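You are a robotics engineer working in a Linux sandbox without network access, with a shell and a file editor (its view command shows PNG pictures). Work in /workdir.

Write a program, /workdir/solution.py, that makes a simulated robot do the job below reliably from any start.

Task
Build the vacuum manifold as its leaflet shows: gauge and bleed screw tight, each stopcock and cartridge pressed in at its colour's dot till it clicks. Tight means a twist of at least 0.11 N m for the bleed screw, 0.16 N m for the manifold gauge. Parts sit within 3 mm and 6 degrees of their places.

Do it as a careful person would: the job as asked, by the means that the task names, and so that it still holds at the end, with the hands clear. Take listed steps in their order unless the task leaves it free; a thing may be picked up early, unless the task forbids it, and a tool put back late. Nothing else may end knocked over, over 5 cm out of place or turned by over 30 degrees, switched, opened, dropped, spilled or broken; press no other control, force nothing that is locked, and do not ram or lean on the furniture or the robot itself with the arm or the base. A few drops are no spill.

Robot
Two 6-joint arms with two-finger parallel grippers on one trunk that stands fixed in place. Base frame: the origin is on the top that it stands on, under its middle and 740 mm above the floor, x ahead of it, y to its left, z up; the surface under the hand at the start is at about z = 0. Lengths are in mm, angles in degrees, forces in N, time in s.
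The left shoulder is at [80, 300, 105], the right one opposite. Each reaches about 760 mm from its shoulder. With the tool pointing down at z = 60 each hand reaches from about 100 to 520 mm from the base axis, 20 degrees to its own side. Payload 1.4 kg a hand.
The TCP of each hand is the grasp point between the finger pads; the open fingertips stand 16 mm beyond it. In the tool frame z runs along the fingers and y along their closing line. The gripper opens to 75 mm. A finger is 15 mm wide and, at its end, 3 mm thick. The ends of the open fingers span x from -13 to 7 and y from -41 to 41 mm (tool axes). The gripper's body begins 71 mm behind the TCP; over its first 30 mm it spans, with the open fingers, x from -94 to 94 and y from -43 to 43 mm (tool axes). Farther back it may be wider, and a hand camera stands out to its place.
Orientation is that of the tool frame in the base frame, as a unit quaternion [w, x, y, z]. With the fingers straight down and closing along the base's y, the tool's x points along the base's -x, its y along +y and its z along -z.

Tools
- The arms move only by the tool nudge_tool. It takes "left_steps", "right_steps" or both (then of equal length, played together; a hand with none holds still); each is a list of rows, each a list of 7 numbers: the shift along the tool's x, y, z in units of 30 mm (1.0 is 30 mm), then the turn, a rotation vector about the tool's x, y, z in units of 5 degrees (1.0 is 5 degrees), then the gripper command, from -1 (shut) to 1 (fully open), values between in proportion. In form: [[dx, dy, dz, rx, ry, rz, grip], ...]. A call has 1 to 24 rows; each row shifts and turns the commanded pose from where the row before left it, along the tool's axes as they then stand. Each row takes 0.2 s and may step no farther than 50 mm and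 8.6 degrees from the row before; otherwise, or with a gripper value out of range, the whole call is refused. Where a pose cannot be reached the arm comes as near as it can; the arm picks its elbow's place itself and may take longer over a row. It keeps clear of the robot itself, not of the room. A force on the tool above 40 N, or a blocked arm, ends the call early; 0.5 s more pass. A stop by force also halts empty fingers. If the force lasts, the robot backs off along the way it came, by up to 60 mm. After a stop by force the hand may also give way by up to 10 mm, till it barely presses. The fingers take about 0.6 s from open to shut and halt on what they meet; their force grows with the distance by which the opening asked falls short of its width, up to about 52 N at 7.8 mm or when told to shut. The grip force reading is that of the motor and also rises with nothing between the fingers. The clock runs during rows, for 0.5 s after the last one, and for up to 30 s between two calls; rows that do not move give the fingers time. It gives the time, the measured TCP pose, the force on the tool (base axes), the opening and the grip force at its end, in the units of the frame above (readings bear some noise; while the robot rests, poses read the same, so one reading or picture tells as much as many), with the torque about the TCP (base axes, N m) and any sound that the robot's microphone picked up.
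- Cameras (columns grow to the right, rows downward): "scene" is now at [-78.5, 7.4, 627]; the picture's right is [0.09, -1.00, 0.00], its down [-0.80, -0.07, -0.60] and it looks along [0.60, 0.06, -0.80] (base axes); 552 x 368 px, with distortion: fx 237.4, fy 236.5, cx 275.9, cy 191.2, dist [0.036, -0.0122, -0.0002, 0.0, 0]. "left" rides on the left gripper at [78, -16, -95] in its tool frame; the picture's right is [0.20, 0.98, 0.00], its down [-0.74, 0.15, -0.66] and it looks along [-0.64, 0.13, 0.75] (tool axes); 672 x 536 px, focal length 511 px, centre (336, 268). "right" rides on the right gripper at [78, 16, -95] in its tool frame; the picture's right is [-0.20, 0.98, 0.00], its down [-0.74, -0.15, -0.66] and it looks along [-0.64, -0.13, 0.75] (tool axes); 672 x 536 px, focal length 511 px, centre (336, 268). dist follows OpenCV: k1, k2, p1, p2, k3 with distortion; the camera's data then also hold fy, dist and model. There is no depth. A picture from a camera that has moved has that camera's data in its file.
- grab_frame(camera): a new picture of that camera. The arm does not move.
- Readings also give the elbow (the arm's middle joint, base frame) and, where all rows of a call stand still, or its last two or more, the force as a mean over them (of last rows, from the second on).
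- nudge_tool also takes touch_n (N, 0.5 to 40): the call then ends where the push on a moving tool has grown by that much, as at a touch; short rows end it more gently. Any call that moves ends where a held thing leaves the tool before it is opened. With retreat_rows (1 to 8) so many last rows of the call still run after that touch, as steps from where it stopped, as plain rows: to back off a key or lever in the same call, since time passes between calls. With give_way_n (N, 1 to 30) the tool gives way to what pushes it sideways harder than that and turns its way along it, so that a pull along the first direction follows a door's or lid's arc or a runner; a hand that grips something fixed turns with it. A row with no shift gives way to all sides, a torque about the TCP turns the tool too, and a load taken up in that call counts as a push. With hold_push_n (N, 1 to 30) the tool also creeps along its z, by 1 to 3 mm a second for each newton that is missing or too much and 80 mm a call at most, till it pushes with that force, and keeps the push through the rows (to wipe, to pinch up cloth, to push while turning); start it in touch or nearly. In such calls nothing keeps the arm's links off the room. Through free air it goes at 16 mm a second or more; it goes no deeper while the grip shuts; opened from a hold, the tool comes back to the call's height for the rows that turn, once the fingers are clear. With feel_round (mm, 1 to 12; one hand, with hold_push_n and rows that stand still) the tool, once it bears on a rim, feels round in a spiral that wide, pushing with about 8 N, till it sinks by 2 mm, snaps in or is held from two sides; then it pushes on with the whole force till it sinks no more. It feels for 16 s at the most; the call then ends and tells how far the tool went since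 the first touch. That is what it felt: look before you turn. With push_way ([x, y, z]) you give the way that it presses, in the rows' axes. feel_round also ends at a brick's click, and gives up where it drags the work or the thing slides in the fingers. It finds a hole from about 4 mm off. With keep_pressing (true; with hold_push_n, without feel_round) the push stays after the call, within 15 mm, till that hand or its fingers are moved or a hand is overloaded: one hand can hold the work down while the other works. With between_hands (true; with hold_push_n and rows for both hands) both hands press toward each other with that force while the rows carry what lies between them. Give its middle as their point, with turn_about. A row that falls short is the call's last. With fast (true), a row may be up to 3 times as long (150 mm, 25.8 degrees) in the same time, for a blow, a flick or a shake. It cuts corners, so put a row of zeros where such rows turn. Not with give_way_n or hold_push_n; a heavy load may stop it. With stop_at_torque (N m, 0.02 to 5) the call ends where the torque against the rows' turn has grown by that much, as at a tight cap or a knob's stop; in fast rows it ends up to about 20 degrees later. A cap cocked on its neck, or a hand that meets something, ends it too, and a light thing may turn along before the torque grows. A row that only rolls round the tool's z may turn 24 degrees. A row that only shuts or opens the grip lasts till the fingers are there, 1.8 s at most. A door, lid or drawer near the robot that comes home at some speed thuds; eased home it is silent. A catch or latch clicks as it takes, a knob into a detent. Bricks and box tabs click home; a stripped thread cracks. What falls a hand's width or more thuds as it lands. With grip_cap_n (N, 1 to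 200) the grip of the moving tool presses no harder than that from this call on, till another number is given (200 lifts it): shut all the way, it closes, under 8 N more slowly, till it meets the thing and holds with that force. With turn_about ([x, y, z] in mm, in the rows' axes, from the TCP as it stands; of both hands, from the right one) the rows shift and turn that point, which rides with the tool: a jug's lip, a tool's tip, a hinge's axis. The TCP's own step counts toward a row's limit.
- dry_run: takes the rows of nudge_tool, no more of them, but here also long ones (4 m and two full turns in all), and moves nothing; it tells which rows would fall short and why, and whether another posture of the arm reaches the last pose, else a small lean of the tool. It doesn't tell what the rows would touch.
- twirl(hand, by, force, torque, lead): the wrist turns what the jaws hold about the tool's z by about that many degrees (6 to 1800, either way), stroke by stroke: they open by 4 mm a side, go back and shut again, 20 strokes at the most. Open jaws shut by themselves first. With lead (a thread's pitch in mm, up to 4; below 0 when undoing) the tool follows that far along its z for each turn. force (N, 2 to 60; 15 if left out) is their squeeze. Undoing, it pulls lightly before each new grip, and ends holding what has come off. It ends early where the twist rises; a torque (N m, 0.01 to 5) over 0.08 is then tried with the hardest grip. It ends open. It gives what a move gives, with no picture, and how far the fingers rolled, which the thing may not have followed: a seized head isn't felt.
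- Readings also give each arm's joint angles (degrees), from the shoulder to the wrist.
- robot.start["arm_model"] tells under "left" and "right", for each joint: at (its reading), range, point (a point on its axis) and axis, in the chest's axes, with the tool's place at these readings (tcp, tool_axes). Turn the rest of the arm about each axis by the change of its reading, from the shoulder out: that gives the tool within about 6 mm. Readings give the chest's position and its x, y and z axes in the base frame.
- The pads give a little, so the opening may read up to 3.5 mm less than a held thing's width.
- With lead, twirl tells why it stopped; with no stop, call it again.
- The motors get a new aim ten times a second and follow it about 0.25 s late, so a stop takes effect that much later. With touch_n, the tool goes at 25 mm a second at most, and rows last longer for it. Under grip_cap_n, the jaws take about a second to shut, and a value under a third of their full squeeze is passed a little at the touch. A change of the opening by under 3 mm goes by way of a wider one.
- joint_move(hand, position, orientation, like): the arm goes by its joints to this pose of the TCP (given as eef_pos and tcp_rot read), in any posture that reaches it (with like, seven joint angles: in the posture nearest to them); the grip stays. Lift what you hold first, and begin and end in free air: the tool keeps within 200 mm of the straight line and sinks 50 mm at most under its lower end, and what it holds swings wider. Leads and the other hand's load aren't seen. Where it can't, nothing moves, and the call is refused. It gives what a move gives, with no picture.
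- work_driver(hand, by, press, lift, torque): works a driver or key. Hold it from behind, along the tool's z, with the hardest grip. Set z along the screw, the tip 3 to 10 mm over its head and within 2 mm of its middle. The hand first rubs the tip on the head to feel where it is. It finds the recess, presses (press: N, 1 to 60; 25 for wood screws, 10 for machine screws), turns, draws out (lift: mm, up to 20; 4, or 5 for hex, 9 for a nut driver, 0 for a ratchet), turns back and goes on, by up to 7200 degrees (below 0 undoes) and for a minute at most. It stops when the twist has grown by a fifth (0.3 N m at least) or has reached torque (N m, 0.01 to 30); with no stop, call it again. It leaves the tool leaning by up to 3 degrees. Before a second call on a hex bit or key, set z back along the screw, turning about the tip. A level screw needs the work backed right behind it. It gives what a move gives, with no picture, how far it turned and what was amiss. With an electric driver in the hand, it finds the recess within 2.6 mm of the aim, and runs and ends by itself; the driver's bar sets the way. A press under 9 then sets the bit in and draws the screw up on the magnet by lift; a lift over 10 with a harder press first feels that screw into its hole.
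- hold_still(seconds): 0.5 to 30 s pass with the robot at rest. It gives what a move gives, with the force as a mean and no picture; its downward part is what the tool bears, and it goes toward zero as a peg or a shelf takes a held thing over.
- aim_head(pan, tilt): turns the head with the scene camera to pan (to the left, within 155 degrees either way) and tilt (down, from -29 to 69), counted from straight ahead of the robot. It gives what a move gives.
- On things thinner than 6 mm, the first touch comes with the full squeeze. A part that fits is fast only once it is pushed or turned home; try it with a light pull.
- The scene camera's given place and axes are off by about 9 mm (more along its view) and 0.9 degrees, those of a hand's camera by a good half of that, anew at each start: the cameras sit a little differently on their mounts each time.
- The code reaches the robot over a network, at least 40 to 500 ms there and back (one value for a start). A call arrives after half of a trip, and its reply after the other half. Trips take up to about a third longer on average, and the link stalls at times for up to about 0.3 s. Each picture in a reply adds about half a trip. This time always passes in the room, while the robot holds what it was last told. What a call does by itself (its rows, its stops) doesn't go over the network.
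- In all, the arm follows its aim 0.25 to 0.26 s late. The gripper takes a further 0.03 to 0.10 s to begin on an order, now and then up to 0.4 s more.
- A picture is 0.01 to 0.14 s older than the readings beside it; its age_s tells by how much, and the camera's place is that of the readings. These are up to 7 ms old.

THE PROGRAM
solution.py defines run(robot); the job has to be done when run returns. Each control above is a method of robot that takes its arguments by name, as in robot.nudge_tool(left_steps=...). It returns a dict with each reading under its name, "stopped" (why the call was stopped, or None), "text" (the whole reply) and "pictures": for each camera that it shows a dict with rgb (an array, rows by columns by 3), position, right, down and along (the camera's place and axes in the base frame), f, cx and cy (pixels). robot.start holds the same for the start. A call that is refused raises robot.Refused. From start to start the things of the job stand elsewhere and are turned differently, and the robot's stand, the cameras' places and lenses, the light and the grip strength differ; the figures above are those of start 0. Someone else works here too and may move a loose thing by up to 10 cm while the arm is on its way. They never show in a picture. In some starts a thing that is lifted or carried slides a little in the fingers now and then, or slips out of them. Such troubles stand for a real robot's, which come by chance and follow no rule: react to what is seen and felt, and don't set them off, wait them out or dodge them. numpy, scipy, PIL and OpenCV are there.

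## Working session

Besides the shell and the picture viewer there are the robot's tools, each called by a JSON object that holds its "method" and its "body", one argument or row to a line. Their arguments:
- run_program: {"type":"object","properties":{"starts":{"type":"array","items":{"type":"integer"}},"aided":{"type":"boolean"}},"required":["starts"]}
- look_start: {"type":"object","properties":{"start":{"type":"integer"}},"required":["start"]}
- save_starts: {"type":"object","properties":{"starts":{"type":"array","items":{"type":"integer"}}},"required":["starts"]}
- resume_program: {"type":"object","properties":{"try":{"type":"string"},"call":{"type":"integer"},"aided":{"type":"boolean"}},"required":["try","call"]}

Start 0 reads:
t: 0.0
left_eef_pos: [398.0, 295.2, 111.9]
left_tcp_rot: [-0.007, -0.002, 1.0, -0.004]
left_ft_force: [-0.8, -0.3, 0.5]
left_wrist_torque: [-0.04, -0.01, 0.02]
left_gripper_width: 74.7
left_gripper_force: 0.1
left_joint angles: [0.5, 25.4, 0.0, 76.6, 78.8, 89.6, 0.7]
left_elbow: [194.6, 296.6, 344.7]
right_eef_pos: [396.4, -295.2, 120.1]
right_tcp_rot: [-0.017, 0.001, 1.0, 0.004]
right_ft_force: [0.9, 0.3, -0.8]
right_wrist_torque: [-0.02, 0.03, 0.0]
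right_gripper_width: 75.2
right_gripper_force: 0.2
right_joint angles: [0.5, 26.3, 0.0, 73.6, 82.1, 89.5, 0.6]
right_elbow: [194.6, -298.1, 342.2]
chest position: [-0.2, -0.1, 104.9]
chest axes: [[1.0, 0.0, 0.0], [0.0, 1.0, 0.0], [0.0, 0.0, 1.0]]
head pan, tilt: [5.2, 53.0]
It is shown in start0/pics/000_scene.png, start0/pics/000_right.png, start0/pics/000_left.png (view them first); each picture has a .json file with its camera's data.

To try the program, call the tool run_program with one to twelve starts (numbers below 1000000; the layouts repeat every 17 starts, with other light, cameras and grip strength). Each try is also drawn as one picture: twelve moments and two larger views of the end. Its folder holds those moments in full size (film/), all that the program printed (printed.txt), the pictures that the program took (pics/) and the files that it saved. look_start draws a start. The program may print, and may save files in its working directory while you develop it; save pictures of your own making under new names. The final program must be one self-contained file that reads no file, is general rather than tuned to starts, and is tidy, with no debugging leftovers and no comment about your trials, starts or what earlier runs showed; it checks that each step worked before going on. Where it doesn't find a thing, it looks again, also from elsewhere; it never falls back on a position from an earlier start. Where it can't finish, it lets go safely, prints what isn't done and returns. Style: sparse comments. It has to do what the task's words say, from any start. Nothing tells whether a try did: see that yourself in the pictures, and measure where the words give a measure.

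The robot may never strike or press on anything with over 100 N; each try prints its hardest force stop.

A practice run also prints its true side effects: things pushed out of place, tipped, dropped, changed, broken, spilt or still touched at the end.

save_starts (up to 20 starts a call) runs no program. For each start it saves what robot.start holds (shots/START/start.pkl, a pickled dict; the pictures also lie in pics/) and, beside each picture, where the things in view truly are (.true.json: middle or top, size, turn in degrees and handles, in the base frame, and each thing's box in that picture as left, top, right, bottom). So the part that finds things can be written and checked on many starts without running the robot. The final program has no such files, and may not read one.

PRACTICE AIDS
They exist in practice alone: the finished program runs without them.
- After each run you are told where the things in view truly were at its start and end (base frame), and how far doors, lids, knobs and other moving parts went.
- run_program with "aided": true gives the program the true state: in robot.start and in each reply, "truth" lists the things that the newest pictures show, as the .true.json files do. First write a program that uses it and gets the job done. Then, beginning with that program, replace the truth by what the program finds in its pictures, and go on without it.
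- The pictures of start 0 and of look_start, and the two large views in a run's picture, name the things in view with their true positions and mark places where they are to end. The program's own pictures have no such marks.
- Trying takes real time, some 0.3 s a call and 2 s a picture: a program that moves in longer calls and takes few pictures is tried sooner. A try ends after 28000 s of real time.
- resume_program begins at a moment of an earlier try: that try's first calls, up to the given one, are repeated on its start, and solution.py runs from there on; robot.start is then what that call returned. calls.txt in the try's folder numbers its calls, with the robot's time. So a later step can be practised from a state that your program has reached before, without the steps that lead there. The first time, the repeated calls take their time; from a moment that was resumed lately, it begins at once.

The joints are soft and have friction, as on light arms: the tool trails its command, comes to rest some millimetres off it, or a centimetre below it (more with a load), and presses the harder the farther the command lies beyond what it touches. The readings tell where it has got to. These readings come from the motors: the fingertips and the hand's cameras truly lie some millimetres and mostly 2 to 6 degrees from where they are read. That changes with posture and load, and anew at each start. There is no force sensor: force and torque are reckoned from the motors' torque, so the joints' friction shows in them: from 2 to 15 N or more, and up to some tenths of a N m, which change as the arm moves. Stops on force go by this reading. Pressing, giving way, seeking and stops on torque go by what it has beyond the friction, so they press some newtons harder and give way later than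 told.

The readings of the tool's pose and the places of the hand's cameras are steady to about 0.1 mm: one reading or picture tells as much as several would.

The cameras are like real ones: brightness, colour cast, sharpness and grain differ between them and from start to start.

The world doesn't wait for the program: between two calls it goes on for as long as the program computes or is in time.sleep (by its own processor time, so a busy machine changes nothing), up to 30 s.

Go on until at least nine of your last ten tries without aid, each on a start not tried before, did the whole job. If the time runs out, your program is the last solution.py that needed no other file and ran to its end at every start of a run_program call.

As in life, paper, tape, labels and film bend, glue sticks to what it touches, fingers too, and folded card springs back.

```bash
cd /workdir; ls -laR . | head -50; cat start0/pics/*.json
```

```text
.:
total 16
drwxr-xr-x  4 agent agent 4096 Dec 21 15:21 .
drwxr-xr-x 22 root  root  4096 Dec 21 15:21 ..
drwxr-xr-x  2 agent agent 4096 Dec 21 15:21 pics
drwxr-xr-x  3 agent agent 4096 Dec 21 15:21 start0

./pics:
total 8
drwxr-xr-x 2 agent agent 4096 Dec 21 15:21 .
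drwxr-xr-x 4 agent agent 4096 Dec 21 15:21 ..

./start0:
total 12
drwxr-xr-x 3 agent agent 4096 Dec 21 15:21 .
drwxr-xr-x 4 agent agent 4096 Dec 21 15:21 ..
drwxr-xr-x 2 agent agent 4096 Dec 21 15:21 pics

./start0/pics:
total 1052
drwxr-xr-x 2 agent agent   4096 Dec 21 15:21 .
drwxr-xr-x 3 agent agent   4096 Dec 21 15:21 ..
-rw-r--r-- 1 agent agent    193 Jan  1  1970 000_left.json
-rw-r--r-- 1 agent agent 376932 Jan  1  1970 000_left.png
-rw-r--r-- 1 agent agent    196 Jan  1  1970 000_right.json
-rw-r--r-- 1 agent agent 391660 Jan  1  1970 000_right.png
-rw-r--r-- 1 agent agent    266 Jan  1  1970 000_scene.json
-rw-r--r-- 1 agent agent 281579 Jan  1  1970 000_scene.png
{"position": [322.0, 279.7, 207.7], "right": [-0.2063, 0.9785, -0.0041], "down": [0.7461, 0.16, 0.6463], "along": [0.633, 0.1303, -0.7631], "f": 510.7, "cx": 336.0, "cy": 268.0, "age_s": 0.034}{"position": [322.7, -280.0, 217.5], "right": [0.2051, 0.9787, 0.0019], "down": [0.7598, -0.1604, 0.6301], "along": [0.617, -0.1278, -0.7765], "f": 510.7, "cx": 336.0, "cy": 268.0, "age_s": 0.027}{"position": [-78.5, 7.4, 627.0], "right": [0.0915, -0.9958, 0.0], "down": [-0.7953, -0.073, -0.6018], "along": [0.5993, 0.055, -0.7987], "f": 237.4, "cx": 275.9, "cy": 191.2, "fy": 236.5, "dist": [0.036, -0.0122, -0.0002, 0.0, 0], "model": "radial", "age_s": 0.034}
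```

View /workdir/start0/pics/000_scene.png

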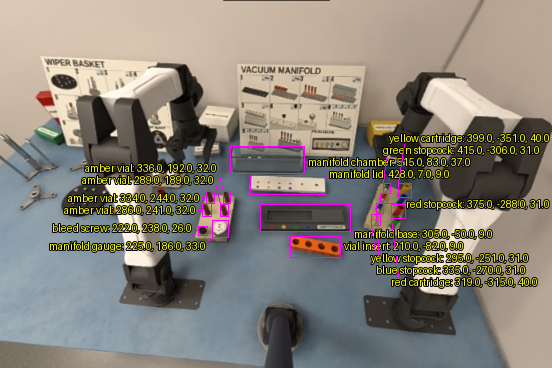

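View /workdir/start0/pics/000_right.png

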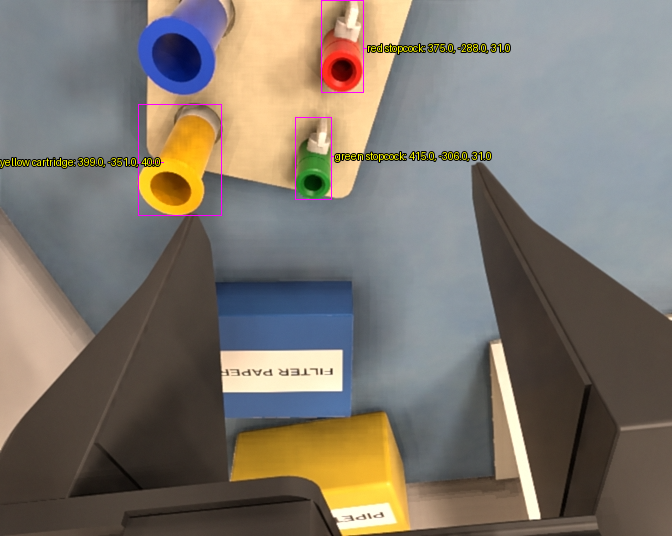

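View /workdir/start0/pics/000_left.png

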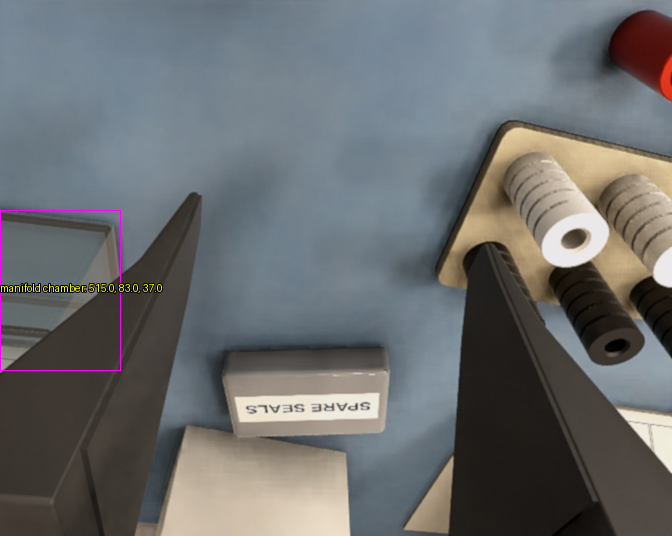

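{"method": "save_starts", "body": {
  "starts": [0,1,2,3,4,5,6,7,8,9,10,11,12,13,14,15,16]
}}

```text
shots/0: start.pkl, pics/000_scene.true.json, pics/000_right.true.json, pics/000_left.true.json
shots/1: start.pkl, pics/000_scene.true.json, pics/000_right.true.json, pics/000_left.true.json
shots/2: start.pkl, pics/000_scene.true.json, pics/000_right.true.json, pics/000_left.true.json
shots/3: start.pkl, pics/000_scene.true.json, pics/000_right.true.json, pics/000_left.true.json
shots/4: start.pkl, pics/000_scene.true.json, pics/000_right.true.json, pics/000_left.true.json
shots/5: start.pkl, pics/000_scene.true.json, pics/000_right.true.json, pics/000_left.true.json
shots/6: start.pkl, pics/000_scene.true.json, pics/000_right.true.json, pics/000_left.true.json
shots/7: start.pkl, pics/000_scene.true.json, pics/000_right.true.json, pics/000_left.true.json
shots/8: start.pkl, pics/000_scene.true.json, pics/000_right.true.json, pics/000_left.true.json
shots/9: start.pkl, pics/000_scene.true.json, pics/000_right.true.json, pics/000_left.true.json
shots/10: start.pkl, pics/000_scene.true.json, pics/000_right.true.json, pics/000_left.true.json
shots/11: start.pkl, pics/000_scene.true.json, pics/000_right.true.json, pics/000_left.true.json
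shots/12: start.pkl, pics/000_scene.true.json, pics/000_right.true.json, pics/000_left.true.json
shots/13: start.pkl, pics/000_scene.true.json, pics/000_right.true.json, pics/000_left.true.json
shots/14: start.pkl, pics/000_scene.true.json, pics/000_right.true.json, pics/000_left.true.json
shots/15: start.pkl, pics/000_scene.true.json, pics/000_right.true.json, pics/000_left.true.json
shots/16: start.pkl, pics/000_scene.true.json, pics/000_right.true.json, pics/000_left.true.json
```

```bash
cd /workdir; nproc; free -g; python3 -V; python3 -c "import cv2,scipy,numpy;print(cv2.__version__,scipy.__version__,numpy.__version__)"; pip list 2>/dev/null
```

```text
2
               total        used        free      shared  buff/cache   available
Mem:               3           0           3           0           0           3
Swap:              0           0           0
Python 3.13.15
4.12.0 1.16.1 2.3.5
```

```bash
cd /workdir; ls -la shots/0 shots/0/pics; cat shots/0/pics/000_scene.true.json; echo; python3 -c "
import pickle,numpy as np
d=pickle.load(open('shots/0/start.pkl','rb'))
for k,v in d.items():
    if k=='pictures':
        for c,p in v.items(): print(c,{a:(b if a!='rgb' else b.shape) for a,b in p.items()})
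    else: print(k,v)
"
```

```text
shots/0:
total 2724
drwxr-xr-x  3 agent agent    4096 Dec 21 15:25 .
drwxr-xr-x 19 agent agent    4096 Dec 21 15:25 ..
drwxr-xr-x  2 agent agent    4096 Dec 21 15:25 pics
-rw-r--r--  1 agent agent 2775410 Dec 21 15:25 start.pkl

shots/0/pics:
total 1092
drwxr-xr-x 2 agent agent   4096 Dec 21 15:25 .
drwxr-xr-x 3 agent agent   4096 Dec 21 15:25 ..
-rw-r--r-- 1 agent agent    193 Jan  1  1970 000_left.json
-rw-r--r-- 1 agent agent 399942 Jan  1  1970 000_left.png
-rw-r--r-- 1 agent agent   2282 Jan  1  1970 000_left.true.json
-rw-r--r-- 1 agent agent    196 Jan  1  1970 000_right.json
-rw-r--r-- 1 agent agent 413480 Jan  1  1970 000_right.png
-rw-r--r-- 1 agent agent   2339 Jan  1  1970 000_right.true.json
-rw-r--r-- 1 agent agent    266 Jan  1  1970 000_scene.json
-rw-r--r-- 1 agent agent 266968 Jan  1  1970 000_scene.png
-rw-r--r-- 1 agent agent   2719 Jan  1  1970 000_scene.true.json
{"time_s": 0.0, "things": [{"name": "manifold base", "centre": [305.0, -50.0, 9.0], "size": [268.0, 88.0, 18.0], "yaw": -85.0, "tilt": 0, "foot_top_z": [0.0, 18.0], "box": [260, 204, 350, 231]}, {"name": "vial insert", "centre": [210.0, -82.0, 9.0], "size": [136.0, 32.0, 18.0], "yaw": -96.0, "tilt": 0, "foot_top_z": [0.0, 18.0], "box": [290, 236, 340, 257]}, {"name": "amber vial", "centre": [286.0, 241.0, 32.0], "size": [18.0, 18.0, 55.0], "yaw": -87.0, "tilt": 0, "foot_top_z": [4.0, 59.0], "box": [202, 203, 211, 216]}, {"name": "amber vial", "centre": [289.0, 189.0, 32.0], "size": [18.0, 18.0, 55.0], "yaw": -87.0, "tilt": 0, "foot_top_z": [4.0, 59.0], "box": [220, 204, 228, 216]}, {"name": "amber vial", "centre": [334.0, 244.0, 32.0], "size": [18.0, 18.0, 55.0], "yaw": -87.0, "tilt": 0, "foot_top_z": [4.0, 59.0], "box": [206, 191, 214, 203]}, {"name": "amber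 vial", "centre": [336.0, 192.0, 32.0], "size": [18.0, 18.0, 55.0], "yaw": -87.0, "tilt": 0, "foot_top_z": [4.0, 59.0], "box": [223, 191, 230, 203]}, {"name": "manifold chamber", "centre": [515.0, 83.0, 37.0], "size": [250.0, 58.0, 74.0], "yaw": -86.0, "tilt": 0, "foot_top_z": [0.0, 74.0], "box": [230, 146, 304, 173]}, {"name": "manifold lid", "centre": [428.0, 7.0, 9.0], "size": [250.0, 58.0, 17.0], "yaw": -89.0, "tilt": 0, "foot_top_z": [0.0, 17.0], "box": [250, 175, 325, 194]}, {"name": "bleed screw", "centre": [222.0, 238.0, 26.0], "size": [22.0, 22.0, 25.0], "yaw": -87.0, "tilt": 0, "foot_top_z": [13.0, 38.0], "box": [198, 226, 207, 235]}, {"name": "manifold gauge", "centre": [225.0, 186.0, 33.0], "size": [42.0, 42.0, 41.0], "yaw": -87.0, "tilt": 0, "foot_top_z": [13.0, 54.0], "box": [212, 220, 228, 237]}, {"name": "red stopcock", "centre": [375.0, -288.0, 31.0], "size": [14.0, 25.0, 47.0], "yaw": -114.0, "tilt": 0, "foot_top_z": [7.0, 54.0], "box": [380, 193, 387, 203]}, {"name": "yellow stopcock", "centre": [295.0, -251.0, 31.0], "size": [14.0, 25.0, 47.0], "yaw": -114.0, "tilt": 0, "foot_top_z": [7.0, 54.0], "box": [371, 214, 380, 225]}, {"name": "green stopcock", "centre": [415.0, -306.0, 31.0], "size": [14.0, 25.0, 47.0], "yaw": -114.0, "tilt": 0, "foot_top_z": [7.0, 54.0], "box": [383, 183, 390, 193]}, {"name": "blue stopcock", "centre": [335.0, -270.0, 31.0], "size": [14.0, 25.0, 47.0], "yaw": -114.0, "tilt": 0, "foot_top_z": [7.0, 54.0], "box": [376, 203, 383, 213]}, {"name": "red cartridge", "centre": [319.0, -315.0, 40.0], "size": [21.0, 21.0, 71.0], "yaw": -114.0, "tilt": 0, "foot_top_z": [4.0, 75.0], "box": [391, 204, 405, 218]}, {"name": "yellow cartridge", "centre": [399.0, -351.0, 40.0], "size": [21.0, 21.0, 71.0], "yaw": -114.0, "tilt": 0, "foot_top_z":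 [4.0, 75.0], "box": [398, 183, 411, 197]}]}
stopped None
text t: 0.0
left_eef_pos: [398.0, 295.2, 111.9]
left_tcp_rot: [-0.007, -0.002, 1.0, -0.004]
left_ft_force: [-0.8, -0.3, 0.5]
left_wrist_torque: [-0.04, -0.01, 0.02]
left_gripper_width: 74.7
left_gripper_force: 0.1
left_joint angles: [0.5, 25.4, 0.0, 76.6, 78.8, 89.6, 0.7]
left_elbow: [194.6, 296.6, 344.7]
right_eef_pos: [396.4, -295.2, 120.1]
right_tcp_rot: [-0.017, 0.001, 1.0, 0.004]
right_ft_force: [0.9, 0.3, -0.8]
right_wrist_torque: [-0.02, 0.03, 0.0]
right_gripper_width: 75.2
right_gripper_force: 0.2
right_joint angles: [0.5, 26.3, 0.0, 73.6, 82.1, 89.5, 0.6]
right_elbow: [194.6, -298.1, 342.2]
chest position: [-0.2, -0.1, 104.9]
chest axes: [[1.0, 0.0, 0.0], [0.0, 1.0, 0.0], [0.0, 0.0, 1.0]]
head pan, tilt: [5.2, 53.0]
t 0.0
left_eef_pos [398.0, 295.2, 111.9]
left_tcp_rot [-0.007, -0.002, 1.0, -0.004]
left_ft_force [-0.8, -0.3, 0.5]
left_wrist_torque [-0.04, -0.01, 0.02]
left_gripper_width 74.7
left_gripper_force 0.1
left_joint angles [0.5, 25.4, 0.0, 76.6, 78.8, 89.6, 0.7]
left_elbow [194.6, 296.6, 344.7]
right_eef_pos [396.4, -295.2, 120.1]
right_tcp_rot [-0.017, 0.001, 1.0, 0.004]
right_ft_force [0.9, 0.3, -0.8]
right_wrist_torque [-0.02, 0.03, 0.0]
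right_gripper_width 75.2
right_gripper_force 0.2
right_joint angles [0.5, 26.3, 0.0, 73.6, 82.1, 89.5, 0.6]
right_elbow [194.6, -298.1, 342.2]
chest position [-0.2, -0.1, 104.9]
chest axes [[1.0, 0.0, 0.0], [0.0, 1.0, 0.0], [0.0, 0.0, 1.0]]
head pan, tilt [5.2, 53.0]
scene {'position': array([-78.5,   7.4, 627. ]), 'right': array([ 0.0915, -0.9958,  0.    ]), 'down': array([-0.7953, -0.073 , -0.6018]), 'along': array([ 0.5993,  0.055 , -0.7987]), 'f': 237.4, 'cx': 275.9, 'cy': 191.2, 'fy': 236.5, 'dist': array([ 0.036 , -0.0122, -0.0002,  0.    ,  0.    ]), 'model': 'radial', 'age_s': 0.034, 'rgb': (368, 552, 3)}
right {'position': array([ 322.7, -280. ,  217.5]), 'right': array([0.2051, 0.9787, 0.0019]), 'down': array([ 0.7598, -0.1604,  0.6301]), 'along': array([ 0.617 , -0.1278, -0.7765]), 'f': 510.7, 'cx': 336.0, 'cy': 268.0, 'age_s': 0.027, 'rgb': (536, 672, 3)}
left {'position': array([322. , 279.7, 207.7]), 'right': array([-0.2063,  0.9785, -0.0041]), 'down': array([0.7461, 0.16  , 0.6463]), 'along': array([ 0.633 ,  0.1303, -0.7631]), 'f': 510.7, 'cx': 336.0, 'cy': 268.0, 'age_s': 0.034, 'rgb': (536, 672, 3)}
arm_model {'left': {'at': [0.5, 25.36, 0.0, 76.61, 78.78, 89.55, 0.66], 'range': [[-148.0, 173.0], [-88.0, 118.0], [0.0, 0.0], [2.0, 175.0], [-88.0, 88.0], [2.0, 178.0], [-118.0, 118.0]], 'point': [[60.0, 300.0, -40.9], [80.0, 299.8, 0.0], [80.0, 299.8, 0.0], [193.1, 298.8, 238.6], [445.2, 296.6, 246.5], [483.7, 296.3, 172.0], [443.7, 296.4, 137.2]], 'axis': [[0.0, 0.0, -1.0], [0.0086, 1.0, 0.0], [0.0, 0.0, 0.0], [0.0086, 1.0, 0.0], [0.0086, 1.0, 0.0], [0.9999, -0.0086, -0.0131], [0.0131, 0.0077, 0.9999]], 'slides': [False, False, False, False, False, False, False], 'tcp': [398.0, 295.3, 6.8], 'tool_axes': [[-0.9999, -0.0029, 0.0132], [-0.003, 1.0, -0.0076],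 [-0.0131, -0.0077, -0.9999]]}, 'right': {'at': [0.47, 26.31, 0.0, 73.57, 82.05, 89.5, 0.61], 'range': [[-148.0, 173.0], [-88.0, 118.0], [0.0, 0.0], [2.0, 175.0], [-88.0, 88.0], [2.0, 178.0], [-118.0, 118.0]], 'point': [[60.0, -300.0, -40.9], [80.0, -299.8, 0.0], [80.0, -299.8, 0.0], [197.0, -298.9, 236.7], [448.7, -296.8, 253.7], [485.7, -296.5, 178.4], [445.0, -296.5, 144.5]], 'axis': [[0.0, 0.0, 1.0], [-0.0082, 1.0, 0.0], [0.0, 0.0, 0.0], [-0.0082, 1.0, 0.0], [-0.0082, 1.0, 0.0], [-0.9994, -0.0082, 0.0337], [-0.0338, 0.0085, -0.9994]], 'slides': [False, False, False, False, False, False, False], 'tcp': [396.6, -295.3, 15.1], 'tool_axes': [[-0.9994, 0.0026, 0.0338], [0.0029, 1.0, 0.0084], [-0.0338, 0.0085, -0.9994]]}}
```

{"method": "look_start", "body": {
  "start": 1
}}

```text
t: 0.0
left_eef_pos: [396.6, 295.2, 112.6]
left_tcp_rot: [-0.009, -0.001, 1.0, -0.004]
left_ft_force: [-0.3, -0.1, -0.5]
left_wrist_torque: [0.0, -0.04, -0.04]
left_gripper_width: 74.9
left_gripper_force: 0.0
left_joint angles: [0.6, 25.2, 0.0, 76.6, 79.1, 89.6, 0.7]
left_elbow: [193.0, 300.2, 343.6]
right_eef_pos: [397.0, -295.4, 119.0]
right_tcp_rot: [-0.017, 0.001, 1.0, 0.004]
right_ft_force: [-0.2, -0.4, 0.0]
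right_wrist_torque: [-0.01, 0.02, -0.01]
right_gripper_width: 75.1
right_gripper_force: 0.0
right_joint angles: [0.5, 26.3, 0.0, 73.8, 81.8, 89.6, 0.6]
right_elbow: [196.8, -300.4, 344.3]
chest position: [-0.1, 0.0, 105.1]
chest axes: [[1.0, 0.0, 0.0], [0.0, 1.0, 0.0], [0.0, 0.0, 1.0]]
head pan, tilt: [1.4, 49.5]
pictures: runs/002_start1/pics/000_scene.png, runs/002_start1/pics/000_right.png, runs/002_start1/pics/000_left.png
```

```bash
cd /workdir; mkdir -p v; python3 -c "
import cv2,numpy as np
ims=[cv2.imread(f'shots/{i}/pics/000_scene.png') for i in range(17)]
for k in range(3):
    s=ims[k*6:k*6+6]
    while len(s)<6: s.append(np.zeros_like(ims[0]))
    cv2.imwrite(f'v/m{k}.png',np.vstack([np.hstack(s[0:3]),np.hstack(s[3:6])]))
a=ims[0][55:265,180:430]
cv2.imwrite('v/z0.png',cv2.resize(a,None,fx=5,fy=5,interpolation=cv2.INTER_CUBIC))
"
```

```text
(no output)
```

View /workdir/v/z0.png

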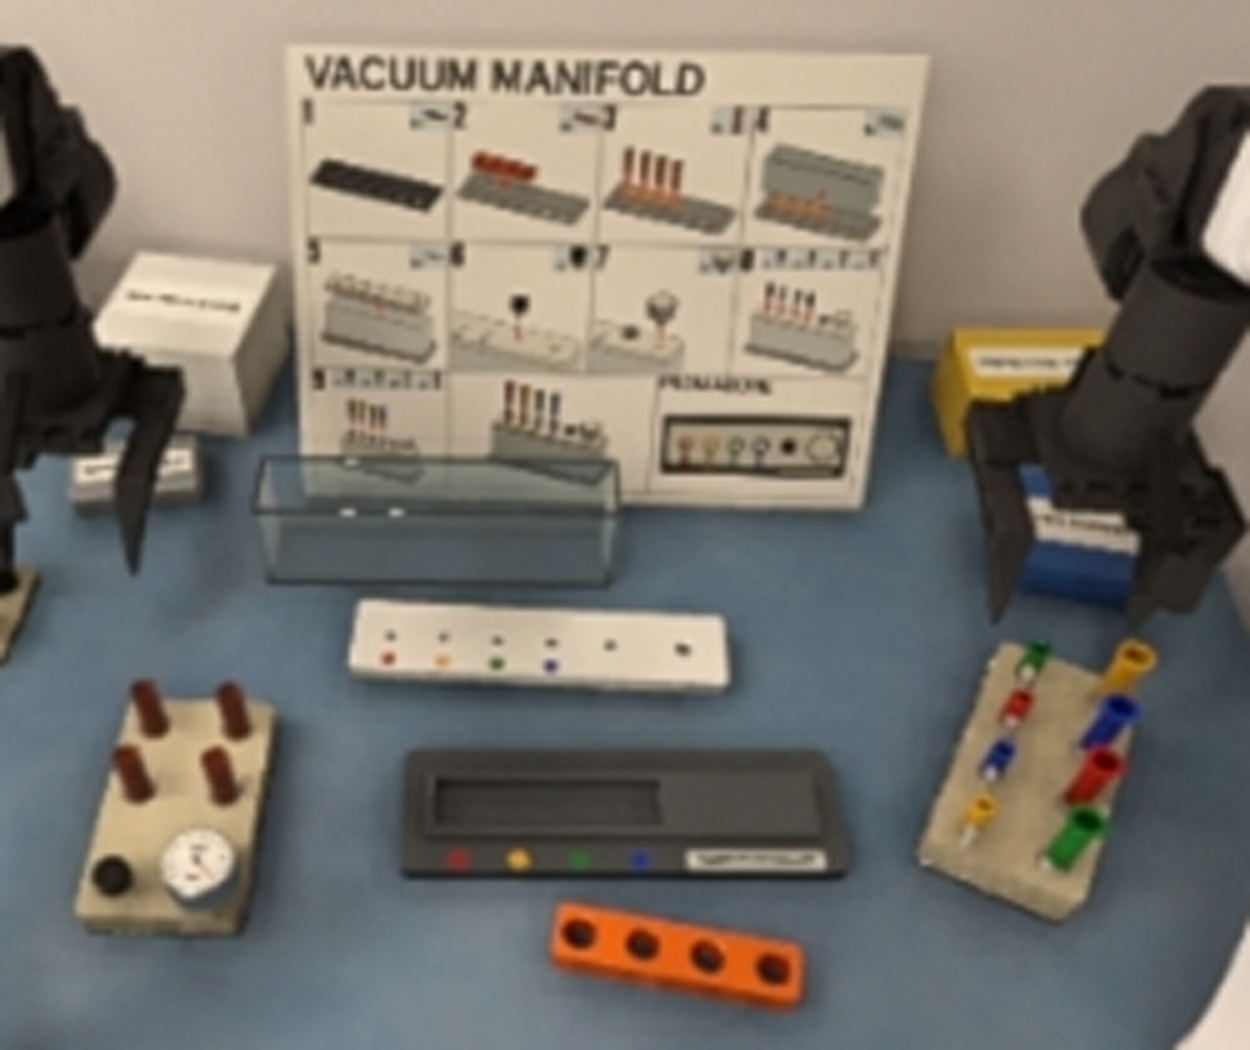

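View /workdir/v/m0.png

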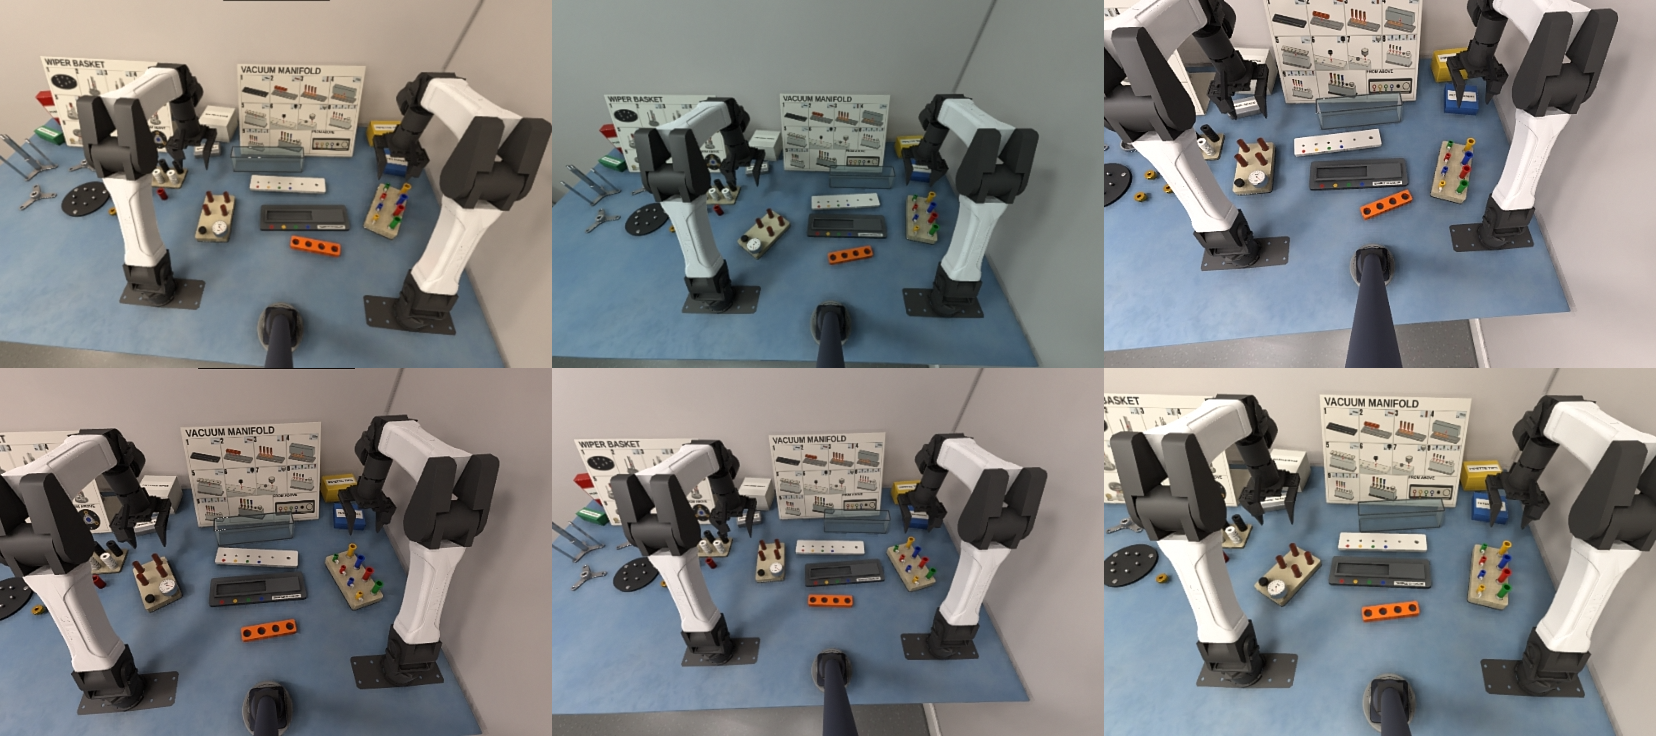

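View /workdir/v/m1.png

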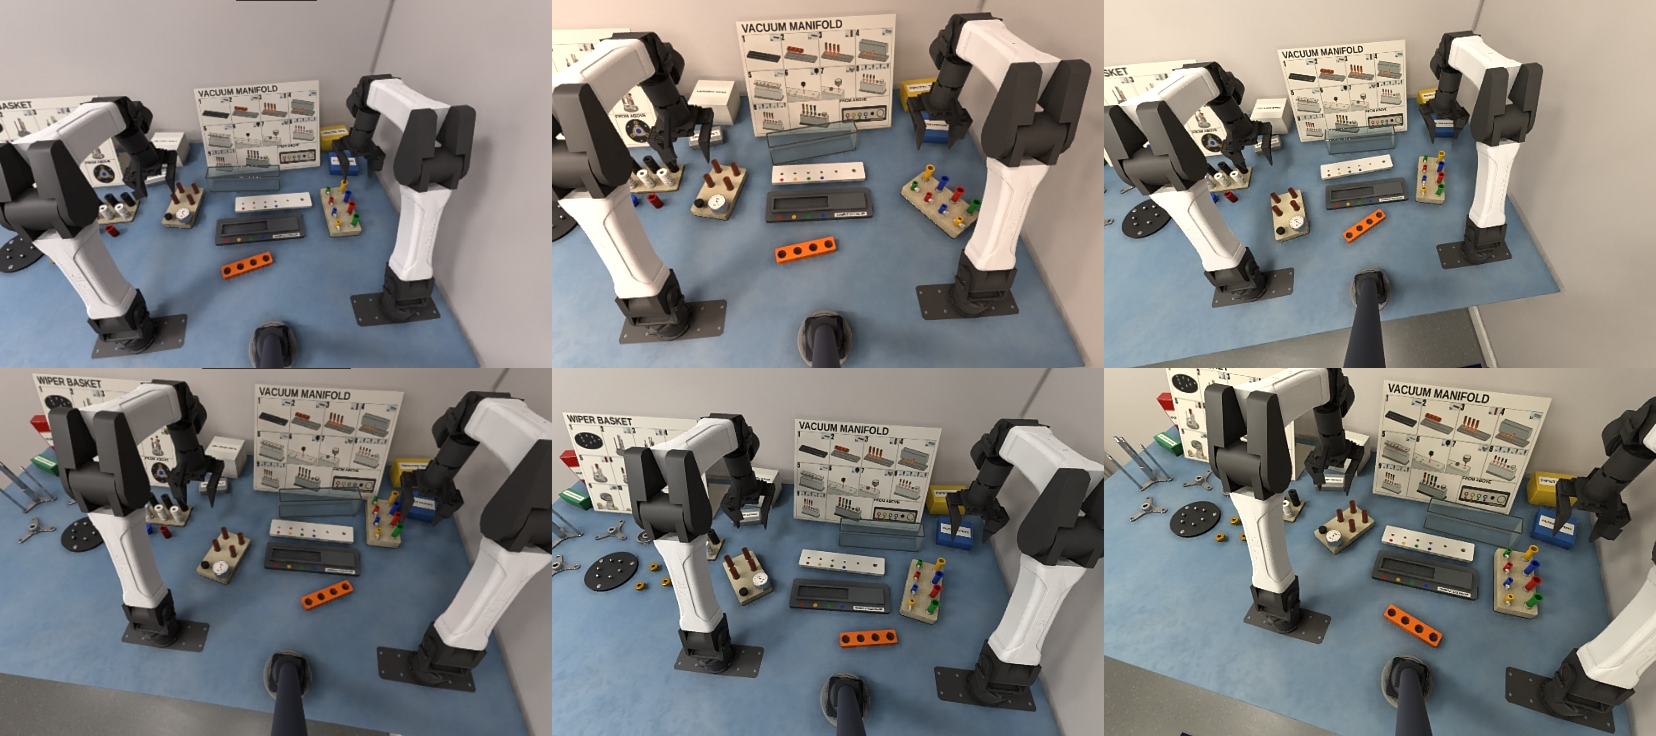

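View /workdir/v/m2.png

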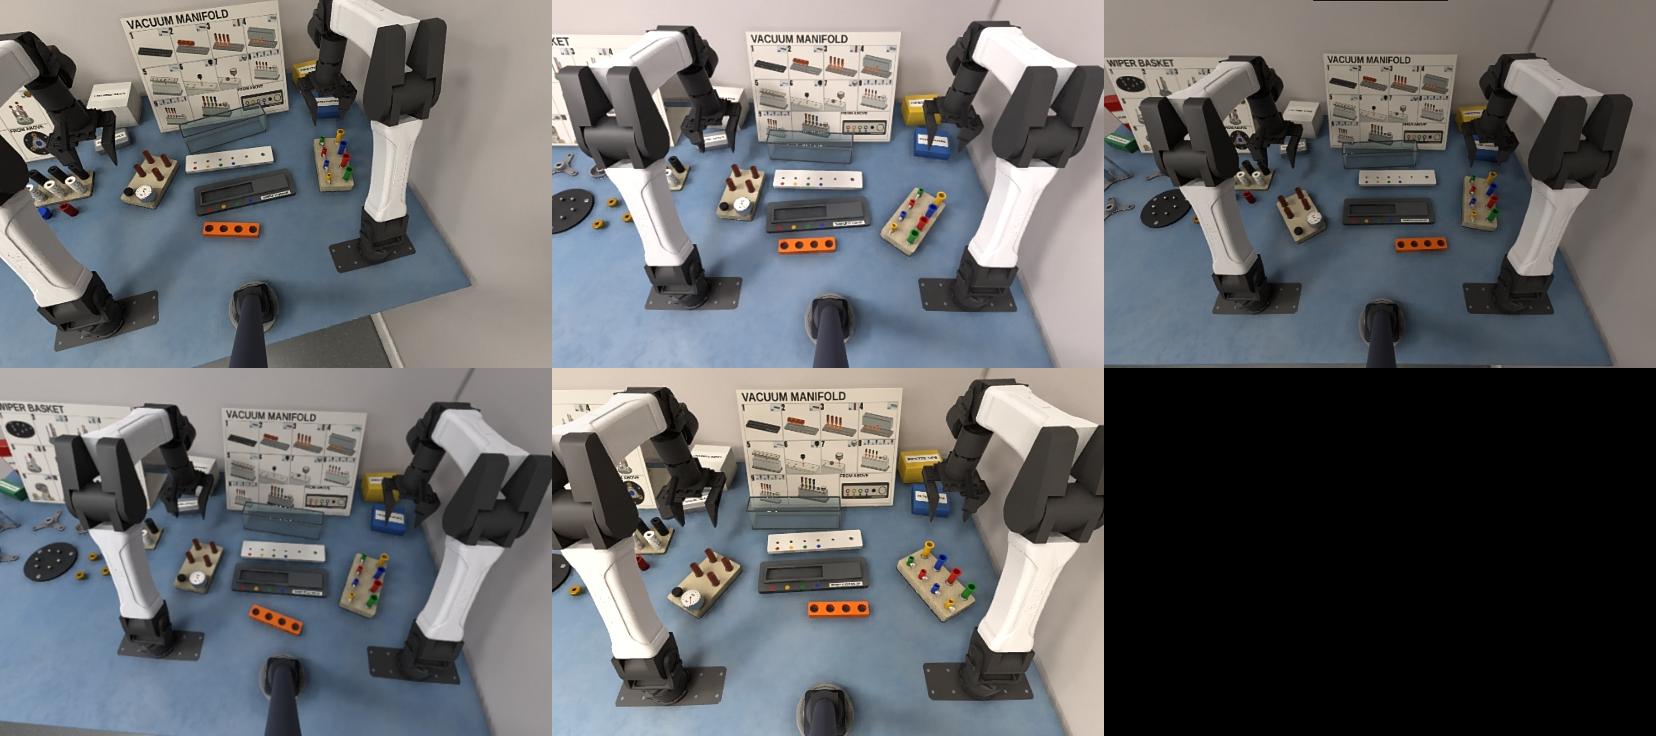

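```bash
cd /workdir; python3 -c "
import json,pickle
for i in range(17):
    d=json.load(open(f'shots/{i}/pics/000_scene.true.json'))
    s=pickle.load(open(f'shots/{i}/start.pkl','rb'))
    p=s['pictures']['scene']
    print(i,p['position'],p['f'],p['dist'],s['head pan, tilt'], s['pictures']['left']['f'], s['pictures']['right']['f'])
    print('   ',' | '.join(f\"{t['name'].replace('manifold ','')[:9]} {t['centre'][0]:.0f},{t['centre'][1]:.0f},{t['foot_top_z'][0]:.0f} y{t['yaw']:.0f}\" for t in d['things']))
"; cat shots/0/pics/000_left.true.json | head -c 600; cat shots/0/pics/000_right.true.json
```

```text
0 [-78.5   7.4 627. ] 237.4 [ 0.036  -0.0122 -0.0002  0.      0.    ] [5.2, 53.0] 510.7 510.7
    base 305,-50,0 y-85 | vial inse 210,-82,0 y-96 | amber via 286,241,4 y-87 | amber via 289,189,4 y-87 | amber via 334,244,4 y-87 | amber via 336,192,4 y-87 | chamber 515,83,0 y-86 | lid 428,7,0 y-89 | bleed scr 222,238,13 y-87 | gauge 225,186,13 y-87 | red stopc 375,-288,7 y-114 | yellow st 295,-251,7 y-114 | green sto 415,-306,7 y-114 | blue stop 335,-270,7 y-114 | red cartr 319,-315,4 y-114 | yellow ca 399,-351,4 y-114
1 [-74.2   2.2 632.1] 211.2 [ 0.036  -0.0122 -0.0002  0.      0.    ] [1.4, 49.5] 510.7 510.7
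    base 295,-52,0 y-91 | vial inse 185,-59,0 y-79 | amber via 280,239,4 y-126 | amber via 250,197,4 y-126 | amber via 319,211,4 y-126 | amber via 289,169,4 y-126 | chamber 499,-116,0 y-91 | lid 395,-51,0 y-86 | bleed scr 228,276,13 y-126 | gauge 198,234,13 y-126 | red stopc 345,-290,7 y-102 | yellow st 259,-271,7 y-102 | green sto 387,-299,7 y-102 | blue stop 302,-280,7 y-102 | red cartr 296,-328,4 y-102 | yellow ca 382,-347,4 y-102
2 [-91.6  -5.5 613.4] 255.6 [ 0.036  -0.0122 -0.0002  0.      0.    ] [-4.5, 63.2] 510.7 510.7
    base 260,24,0 y-91 | vial inse 159,-46,0 y-71 | amber via 302,333,4 y-88 | amber via 304,281,4 y-88 | amber via 350,335,4 y-88 | amber via 352,283,4 y-88 | chamber 460,10,0 y-87 | lid 367,80,0 y-85 | bleed scr 238,331,13 y-88 | gauge 240,279,13 y-88 | red stopc 270,-219,7 y-110 | yellow st 187,-189,7 y-110 | green sto 311,-234,7 y-110 | blue stop 228,-204,7 y-110 | red cartr 216,-251,4 y-110 | yellow ca 299,-281,4 y-110
3 [-78.7  -6.8 626.8] 245.3 [ 0.036  -0.0122 -0.0002  0.      0.    ] [-4.8, 53.1] 510.7 510.7
    base 297,13,0 y-89 | vial inse 170,-12,0 y-85 | amber via 330,324,4 y-63 | amber via 354,277,4 y-63 | amber via 373,345,4 y-63 | amber via 397,299,4 y-63 | chamber 504,15,0 y-87 | lid 405,11,0 y-98 | bleed scr 273,295,13 y-63 | gauge 297,248,13 y-63 | red stopc 317,-232,7 y-75 | yellow st 232,-255,7 y-75 | green sto 359,-221,7 y-75 | blue stop 274,-244,7 y-75 | red cartr 291,-289,4 y-75 | yellow ca 376,-266,4 y-75
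4 [-80.7  -2.5 624. ] 212.6 [ 0.036  -0.0122 -0.0002  0.      0.    ] [-1.8, 55.1] 510.7 510.7
    base 305,-53,0 y-87 | vial inse 197,-2,0 y-93 | amber via 358,229,4 y-85 | amber via 362,177,4 y-85 | amber via 406,232,4 y-85 | amber via 410,181,4 y-85 | chamber 520,-112,0 y-93 | lid 412,-8,0 y-93 | bleed scr 294,223,13 y-85 | gauge 299,172,13 y-85 | red stopc 331,-252,7 y-75 | yellow st 246,-275,7 y-75 | green sto 373,-240,7 y-75 | blue stop 288,-263,7 y-75 | red cartr 305,-309,4 y-75 | yellow ca 390,-285,4 y-75
5 [-80.4   1.1 624.4] 265.0 [ 0.036  -0.0122 -0.0002  0.      0.    ] [0.8, 54.8] 510.7 510.7
    base 314,25,0 y-91 | vial inse 197,-3,0 y-81 | amber via 315,282,4 y-121 | amber via 288,237,4 y-121 | amber via 356,257,4 y-121 | amber via 329,212,4 y-121 | chamber 498,-30,0 y-84 | lid 412,20,0 y-90 | bleed scr 260,314,13 y-121 | gauge 233,270,13 y-121 | red stopc 329,-241,7 y-104 | yellow st 243,-219,7 y-104 | green sto 371,-252,7 y-104 | blue stop 286,-230,7 y-104 | red cartr 278,-278,4 y-104 | yellow ca 364,-299,4 y-104
6 [-74.8  -7.7 631.9] 232.6 [ 0.036  -0.0122 -0.0002  0.      0.    ] [-5.1, 49.6] 510.7 510.7
    base 313,14,0 y-91 | vial inse 196,54,0 y-77 | amber via 434,281,4 y-100 | amber via 425,230,4 y-100 | amber via 481,273,4 y-100 | amber via 472,221,4 y-100 | chamber 502,56,0 y-95 | lid 405,-36,0 y-91 | bleed scr 371,292,13 y-100 | gauge 362,241,13 y-100 | red stopc 365,-218,7 y-92 | yellow st 277,-216,7 y-92 | green sto 408,-219,7 y-92 | blue stop 321,-217,7 y-92 | red cartr 324,-265,4 y-92 | yellow ca 412,-267,4 y-92
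7 [-80.4  -5.5 624.5] 290.1 [ 0.036  -0.0122 -0.0002  0.      0.    ] [-4.0, 54.7] 510.7 510.7
    base 314,-4,0 y-91 | vial inse 189,33,0 y-81 | amber via 385,273,4 y-104 | amber via 372,223,4 y-104 | amber via 431,261,4 y-104 | amber via 418,211,4 y-104 | chamber 506,3,0 y-80 | lid 412,-8,0 y-91 | bleed scr 323,289,13 y-104 | gauge 310,239,13 y-104 | red stopc 292,-275,7 y-55 | yellow st 220,-326,7 y-55 | green sto 328,-249,7 y-55 | blue stop 256,-300,7 y-55 | red cartr 287,-337,4 y-55 | yellow ca 359,-286,4 y-55
8 [-85.1 -11.5 620.2] 222.5 [ 0.036  -0.0122 -0.0002  0.      0.    ] [-8.7, 57.9] 510.7 510.7
    base 300,-24,0 y-91 | vial inse 182,-5,0 y-62 | amber via 258,247,4 y-79 | amber via 268,196,4 y-79 | amber via 305,256,4 y-79 | amber via 315,205,4 y-79 | chamber 517,-30,0 y-92 | lid 411,-3,0 y-87 | bleed scr 195,234,13 y-79 | gauge 205,183,13 y-79 | red stopc 339,-227,7 y-107 | yellow st 255,-200,7 y-107 | green sto 381,-240,7 y-107 | blue stop 297,-213,7 y-107 | red cartr 287,-261,4 y-107 | yellow ca 371,-287,4 y-107
9 [-85.2   9.9 619.8] 243.6 [ 0.036  -0.0122 -0.0002  0.      0.    ] [7.5, 58.2] 510.7 510.7
    base 317,-37,0 y-88 | vial inse 205,-82,0 y-60 | amber via 303,233,4 y-105 | amber via 289,183,4 y-105 | amber via 349,220,4 y-105 | amber via 336,170,4 y-105 | chamber 512,-43,0 y-81 | lid 412,-30,0 y-90 | bleed scr 241,250,13 y-105 | gauge 227,200,13 y-105 | red stopc 492,-220,7 y-92 | yellow st 404,-218,7 y-92 | green sto 536,-221,7 y-92 | blue stop 448,-219,7 y-92 | red cartr 451,-267,4 y-92 | yellow ca 539,-269,4 y-92
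10 [-79.3   8.2 626.2] 255.3 [ 0.036  -0.0122 -0.0002  0.      0.    ] [5.8, 53.6] 510.7 510.7
    base 253,30,0 y-88 | vial inse 139,-48,0 y-80 | amber via 275,324,4 y-53 | amber via 306,283,4 y-53 | amber via 313,353,4 y-53 | amber via 344,312,4 y-53 | chamber 459,-77,0 y-90 | lid 361,33,0 y-92 | bleed scr 224,285,13 y-53 | gauge 256,244,13 y-53 | red stopc 312,-174,7 y-105 | yellow st 227,-151,7 y-105 | green sto 354,-185,7 y-105 | blue stop 269,-162,7 y-105 | red cartr 261,-210,4 y-105 | yellow ca 347,-232,4 y-105
11 [-86.9  20.9 620.4] 261.2 [ 0.036  -0.0122 -0.0002  0.      0.    ] [16.0, 57.7] 510.7 510.7
    base 268,9,0 y-88 | vial inse 122,12,0 y-107 | amber via 370,277,4 y-120 | amber via 344,232,4 y-120 | amber via 411,253,4 y-120 | amber via 385,208,4 y-120 | chamber 444,-83,0 y-93 | lid 362,20,0 y-90 | bleed scr 314,309,13 y-120 | gauge 288,264,13 y-120 | red stopc 318,-185,7 y-88 | yellow st 230,-188,7 y-88 | green sto 362,-183,7 y-88 | blue stop 274,-186,7 y-88 | red cartr 281,-234,4 y-88 | yellow ca 368,-230,4 y-88
12 [-88.2 -18.  618.5] 260.4 [ 0.036  -0.0122 -0.0002  0.      0.    ] [-14.0, 59.3] 510.7 510.7
    base 297,-34,0 y-90 | vial inse 191,19,0 y-106 | amber via 410,227,4 y-118 | amber via 386,181,4 y-118 | amber via 452,205,4 y-118 | amber via 428,159,4 y-118 | chamber 515,-19,0 y-82 | lid 412,-13,0 y-96 | bleed scr 353,257,13 y-118 | gauge 329,211,13 y-118 | red stopc 342,-275,7 y-102 | yellow st 256,-256,7 y-102 | green sto 385,-284,7 y-102 | blue stop 299,-266,7 y-102 | red cartr 293,-313,4 y-102 | yellow ca 379,-332,4 y-102
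13 [-81.7   1.5 622.8] 269.1 [ 0.036  -0.0122 -0.0002  0.      0.    ] [1.1, 56.0] 510.7 510.7
    base 260,33,0 y-85 | vial inse 168,56,0 y-87 | amber via 330,267,4 y-96 | amber via 325,215,4 y-96 | amber via 378,262,4 y-96 | amber via 373,210,4 y-96 | chamber 473,59,0 y-94 | lid 369,35,0 y-91 | bleed scr 267,273,13 y-96 | gauge 261,221,13 y-96 | red stopc 267,-205,7 y-129 | yellow st 199,-149,7 y-129 | green sto 301,-232,7 y-129 | blue stop 233,-177,7 y-129 | red cartr 206,-217,4 y-129 | yellow ca 274,-272,4 y-129
14 [-78.8  -0.8 626.3] 242.0 [ 0.036  -0.0122 -0.0002  0.      0.    ] [-0.6, 53.5] 510.7 510.7
    base 303,-18,0 y-89 | vial inse 192,-106,0 y-88 | amber via 277,264,4 y-56 | amber via 306,221,4 y-56 | amber via 317,291,4 y-56 | amber via 346,247,4 y-56 | chamber 510,6,0 y-88 | lid 427,-51,0 y-90 | bleed scr 224,228,13 y-56 | gauge 253,185,13 y-56 | red stopc 350,-273,7 y-102 | yellow st 264,-254,7 y-102 | green sto 393,-282,7 y-102 | blue stop 307,-263,7 y-102 | red cartr 301,-311,4 y-102 | yellow ca 387,-330,4 y-102
15 [-81.2   6.6 623.7] 251.3 [ 0.036  -0.0122 -0.0002  0.      0.    ] [4.8, 55.3] 510.7 510.7
    base 259,24,0 y-90 | vial inse 137,26,0 y-107 | amber via 292,283,4 y-98 | amber via 284,231,4 y-98 | amber via 339,276,4 y-98 | amber via 332,225,4 y-98 | chamber 457,30,0 y-96 | lid 354,21,0 y-89 | bleed scr 228,292,13 y-98 | gauge 221,240,13 y-98 | red stopc 284,-192,7 y-110 | yellow st 201,-162,7 y-110 | green sto 325,-207,7 y-110 | blue stop 242,-177,7 y-110 | red cartr 230,-224,4 y-110 | yellow ca 313,-253,4 y-110
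16 [-79.5  -1.  625.4] 286.2 [ 0.036  -0.0122 -0.0002  0.      0.    ] [-0.7, 54.1] 510.7 510.7
    base 312,27,0 y-88 | vial inse 213,-32,0 y-90 | amber via 309,302,4 y-121 | amber via 282,257,4 y-121 | amber via 350,278,4 y-121 | amber via 324,233,4 y-121 | chamber 495,78,0 y-91 | lid 413,24,0 y-87 | bleed scr 254,334,13 y-121 | gauge 227,290,13 y-121 | red stopc 282,-232,7 y-62 | yellow st 204,-274,7 y-62 | green sto 320,-212,7 y-62 | blue stop 243,-253,7 y-62 | red cartr 270,-293,4 y-62 | yellow ca 347,-252,4 y-62
{"time_s": 0.0, "things": [{"name": "manifold base", "centre": [305.0, -50.0, 9.0], "size": [268.0, 88.0, 18.0], "yaw": -85.0, "tilt": 0, "foot_top_z": [0.0, 18.0]}, {"name": "vial insert", "centre": [210.0, -82.0, 9.0], "size": [136.0, 32.0, 18.0], "yaw": -96.0, "tilt": 0, "foot_top_z": [0.0, 18.0]}, {"name": "amber vial", "centre": [286.0, 241.0, 32.0], "size": [18.0, 18.0, 55.0], "yaw": -87.0, "tilt": 0, "foot_top_z": [4.0, 59.0]}, {"name": "amber vial", "centre": [289.0, 189.0, 32.0], "size": [18.0, 18.0, 55.0], "yaw": -87.0, "tilt": 0, "foot_top_z": [4.0, 59.0]}, {"name": "amber vial", "c{"time_s": 0.0, "things": [{"name": "manifold base", "centre": [305.0, -50.0, 9.0], "size": [268.0, 88.0, 18.0], "yaw": -85.0, "tilt": 0, "foot_top_z": [0.0, 18.0]}, {"name": "vial insert", "centre": [210.0, -82.0, 9.0], "size": [136.0, 32.0, 18.0], "yaw": -96.0, "tilt": 0, "foot_top_z": [0.0, 18.0]}, {"name": "amber vial", "centre": [286.0, 241.0, 32.0], "size": [18.0, 18.0, 55.0], "yaw": -87.0, "tilt": 0, "foot_top_z": [4.0, 59.0]}, {"name": "amber vial", "centre": [289.0, 189.0, 32.0], "size": [18.0, 18.0, 55.0], "yaw": -87.0, "tilt": 0, "foot_top_z": [4.0, 59.0]}, {"name": "amber vial", "centre": [334.0, 244.0, 32.0], "size": [18.0, 18.0, 55.0], "yaw": -87.0, "tilt":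 0, "foot_top_z": [4.0, 59.0]}, {"name": "amber vial", "centre": [336.0, 192.0, 32.0], "size": [18.0, 18.0, 55.0], "yaw": -87.0, "tilt": 0, "foot_top_z": [4.0, 59.0]}, {"name": "manifold chamber", "centre": [515.0, 83.0, 37.0], "size": [250.0, 58.0, 74.0], "yaw": -86.0, "tilt": 0, "foot_top_z": [0.0, 74.0]}, {"name": "manifold lid", "centre": [428.0, 7.0, 9.0], "size": [250.0, 58.0, 17.0], "yaw": -89.0, "tilt": 0, "foot_top_z": [0.0, 17.0]}, {"name": "bleed screw", "centre": [222.0, 238.0, 26.0], "size": [22.0, 22.0, 25.0], "yaw": -87.0, "tilt": 0, "foot_top_z": [13.0, 38.0]}, {"name": "manifold gauge", "centre": [225.0, 186.0, 33.0], "size": [42.0, 42.0, 41.0], "yaw": -87.0, "tilt": 0, "foot_top_z": [13.0, 54.0]}, {"name": "red stopcock", "centre": [375.0, -288.0, 31.0], "size": [14.0, 25.0, 47.0], "yaw": -114.0, "tilt": 0, "foot_top_z": [7.0, 54.0], "box": [321, 0, 363, 92]}, {"name": "yellow stopcock", "centre": [295.0, -251.0, 31.0], "size": [14.0, 25.0, 47.0], "yaw": -114.0, "tilt": 0, "foot_top_z": [7.0, 54.0]}, {"name": "green stopcock", "centre": [415.0, -306.0, 31.0], "size": [14.0, 25.0, 47.0], "yaw": -114.0, "tilt": 0, "foot_top_z": [7.0, 54.0], "box": [295, 117, 331, 199]}, {"name": "blue stopcock", "centre": [335.0, -270.0, 31.0], "size": [14.0, 25.0, 47.0], "yaw": -114.0, "tilt": 0, "foot_top_z": [7.0, 54.0]}, {"name": "red cartridge", "centre": [319.0, -315.0, 40.0], "size": [21.0, 21.0, 71.0], "yaw": -114.0, "tilt": 0, "foot_top_z": [4.0, 75.0]}, {"name": "yellow cartridge", "centre": [399.0, -351.0, 40.0], "size": [21.0, 21.0, 71.0], "yaw": -114.0, "tilt": 0, "foot_top_z": [4.0, 75.0], "box": [138, 104, 221, 215]}]}
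```

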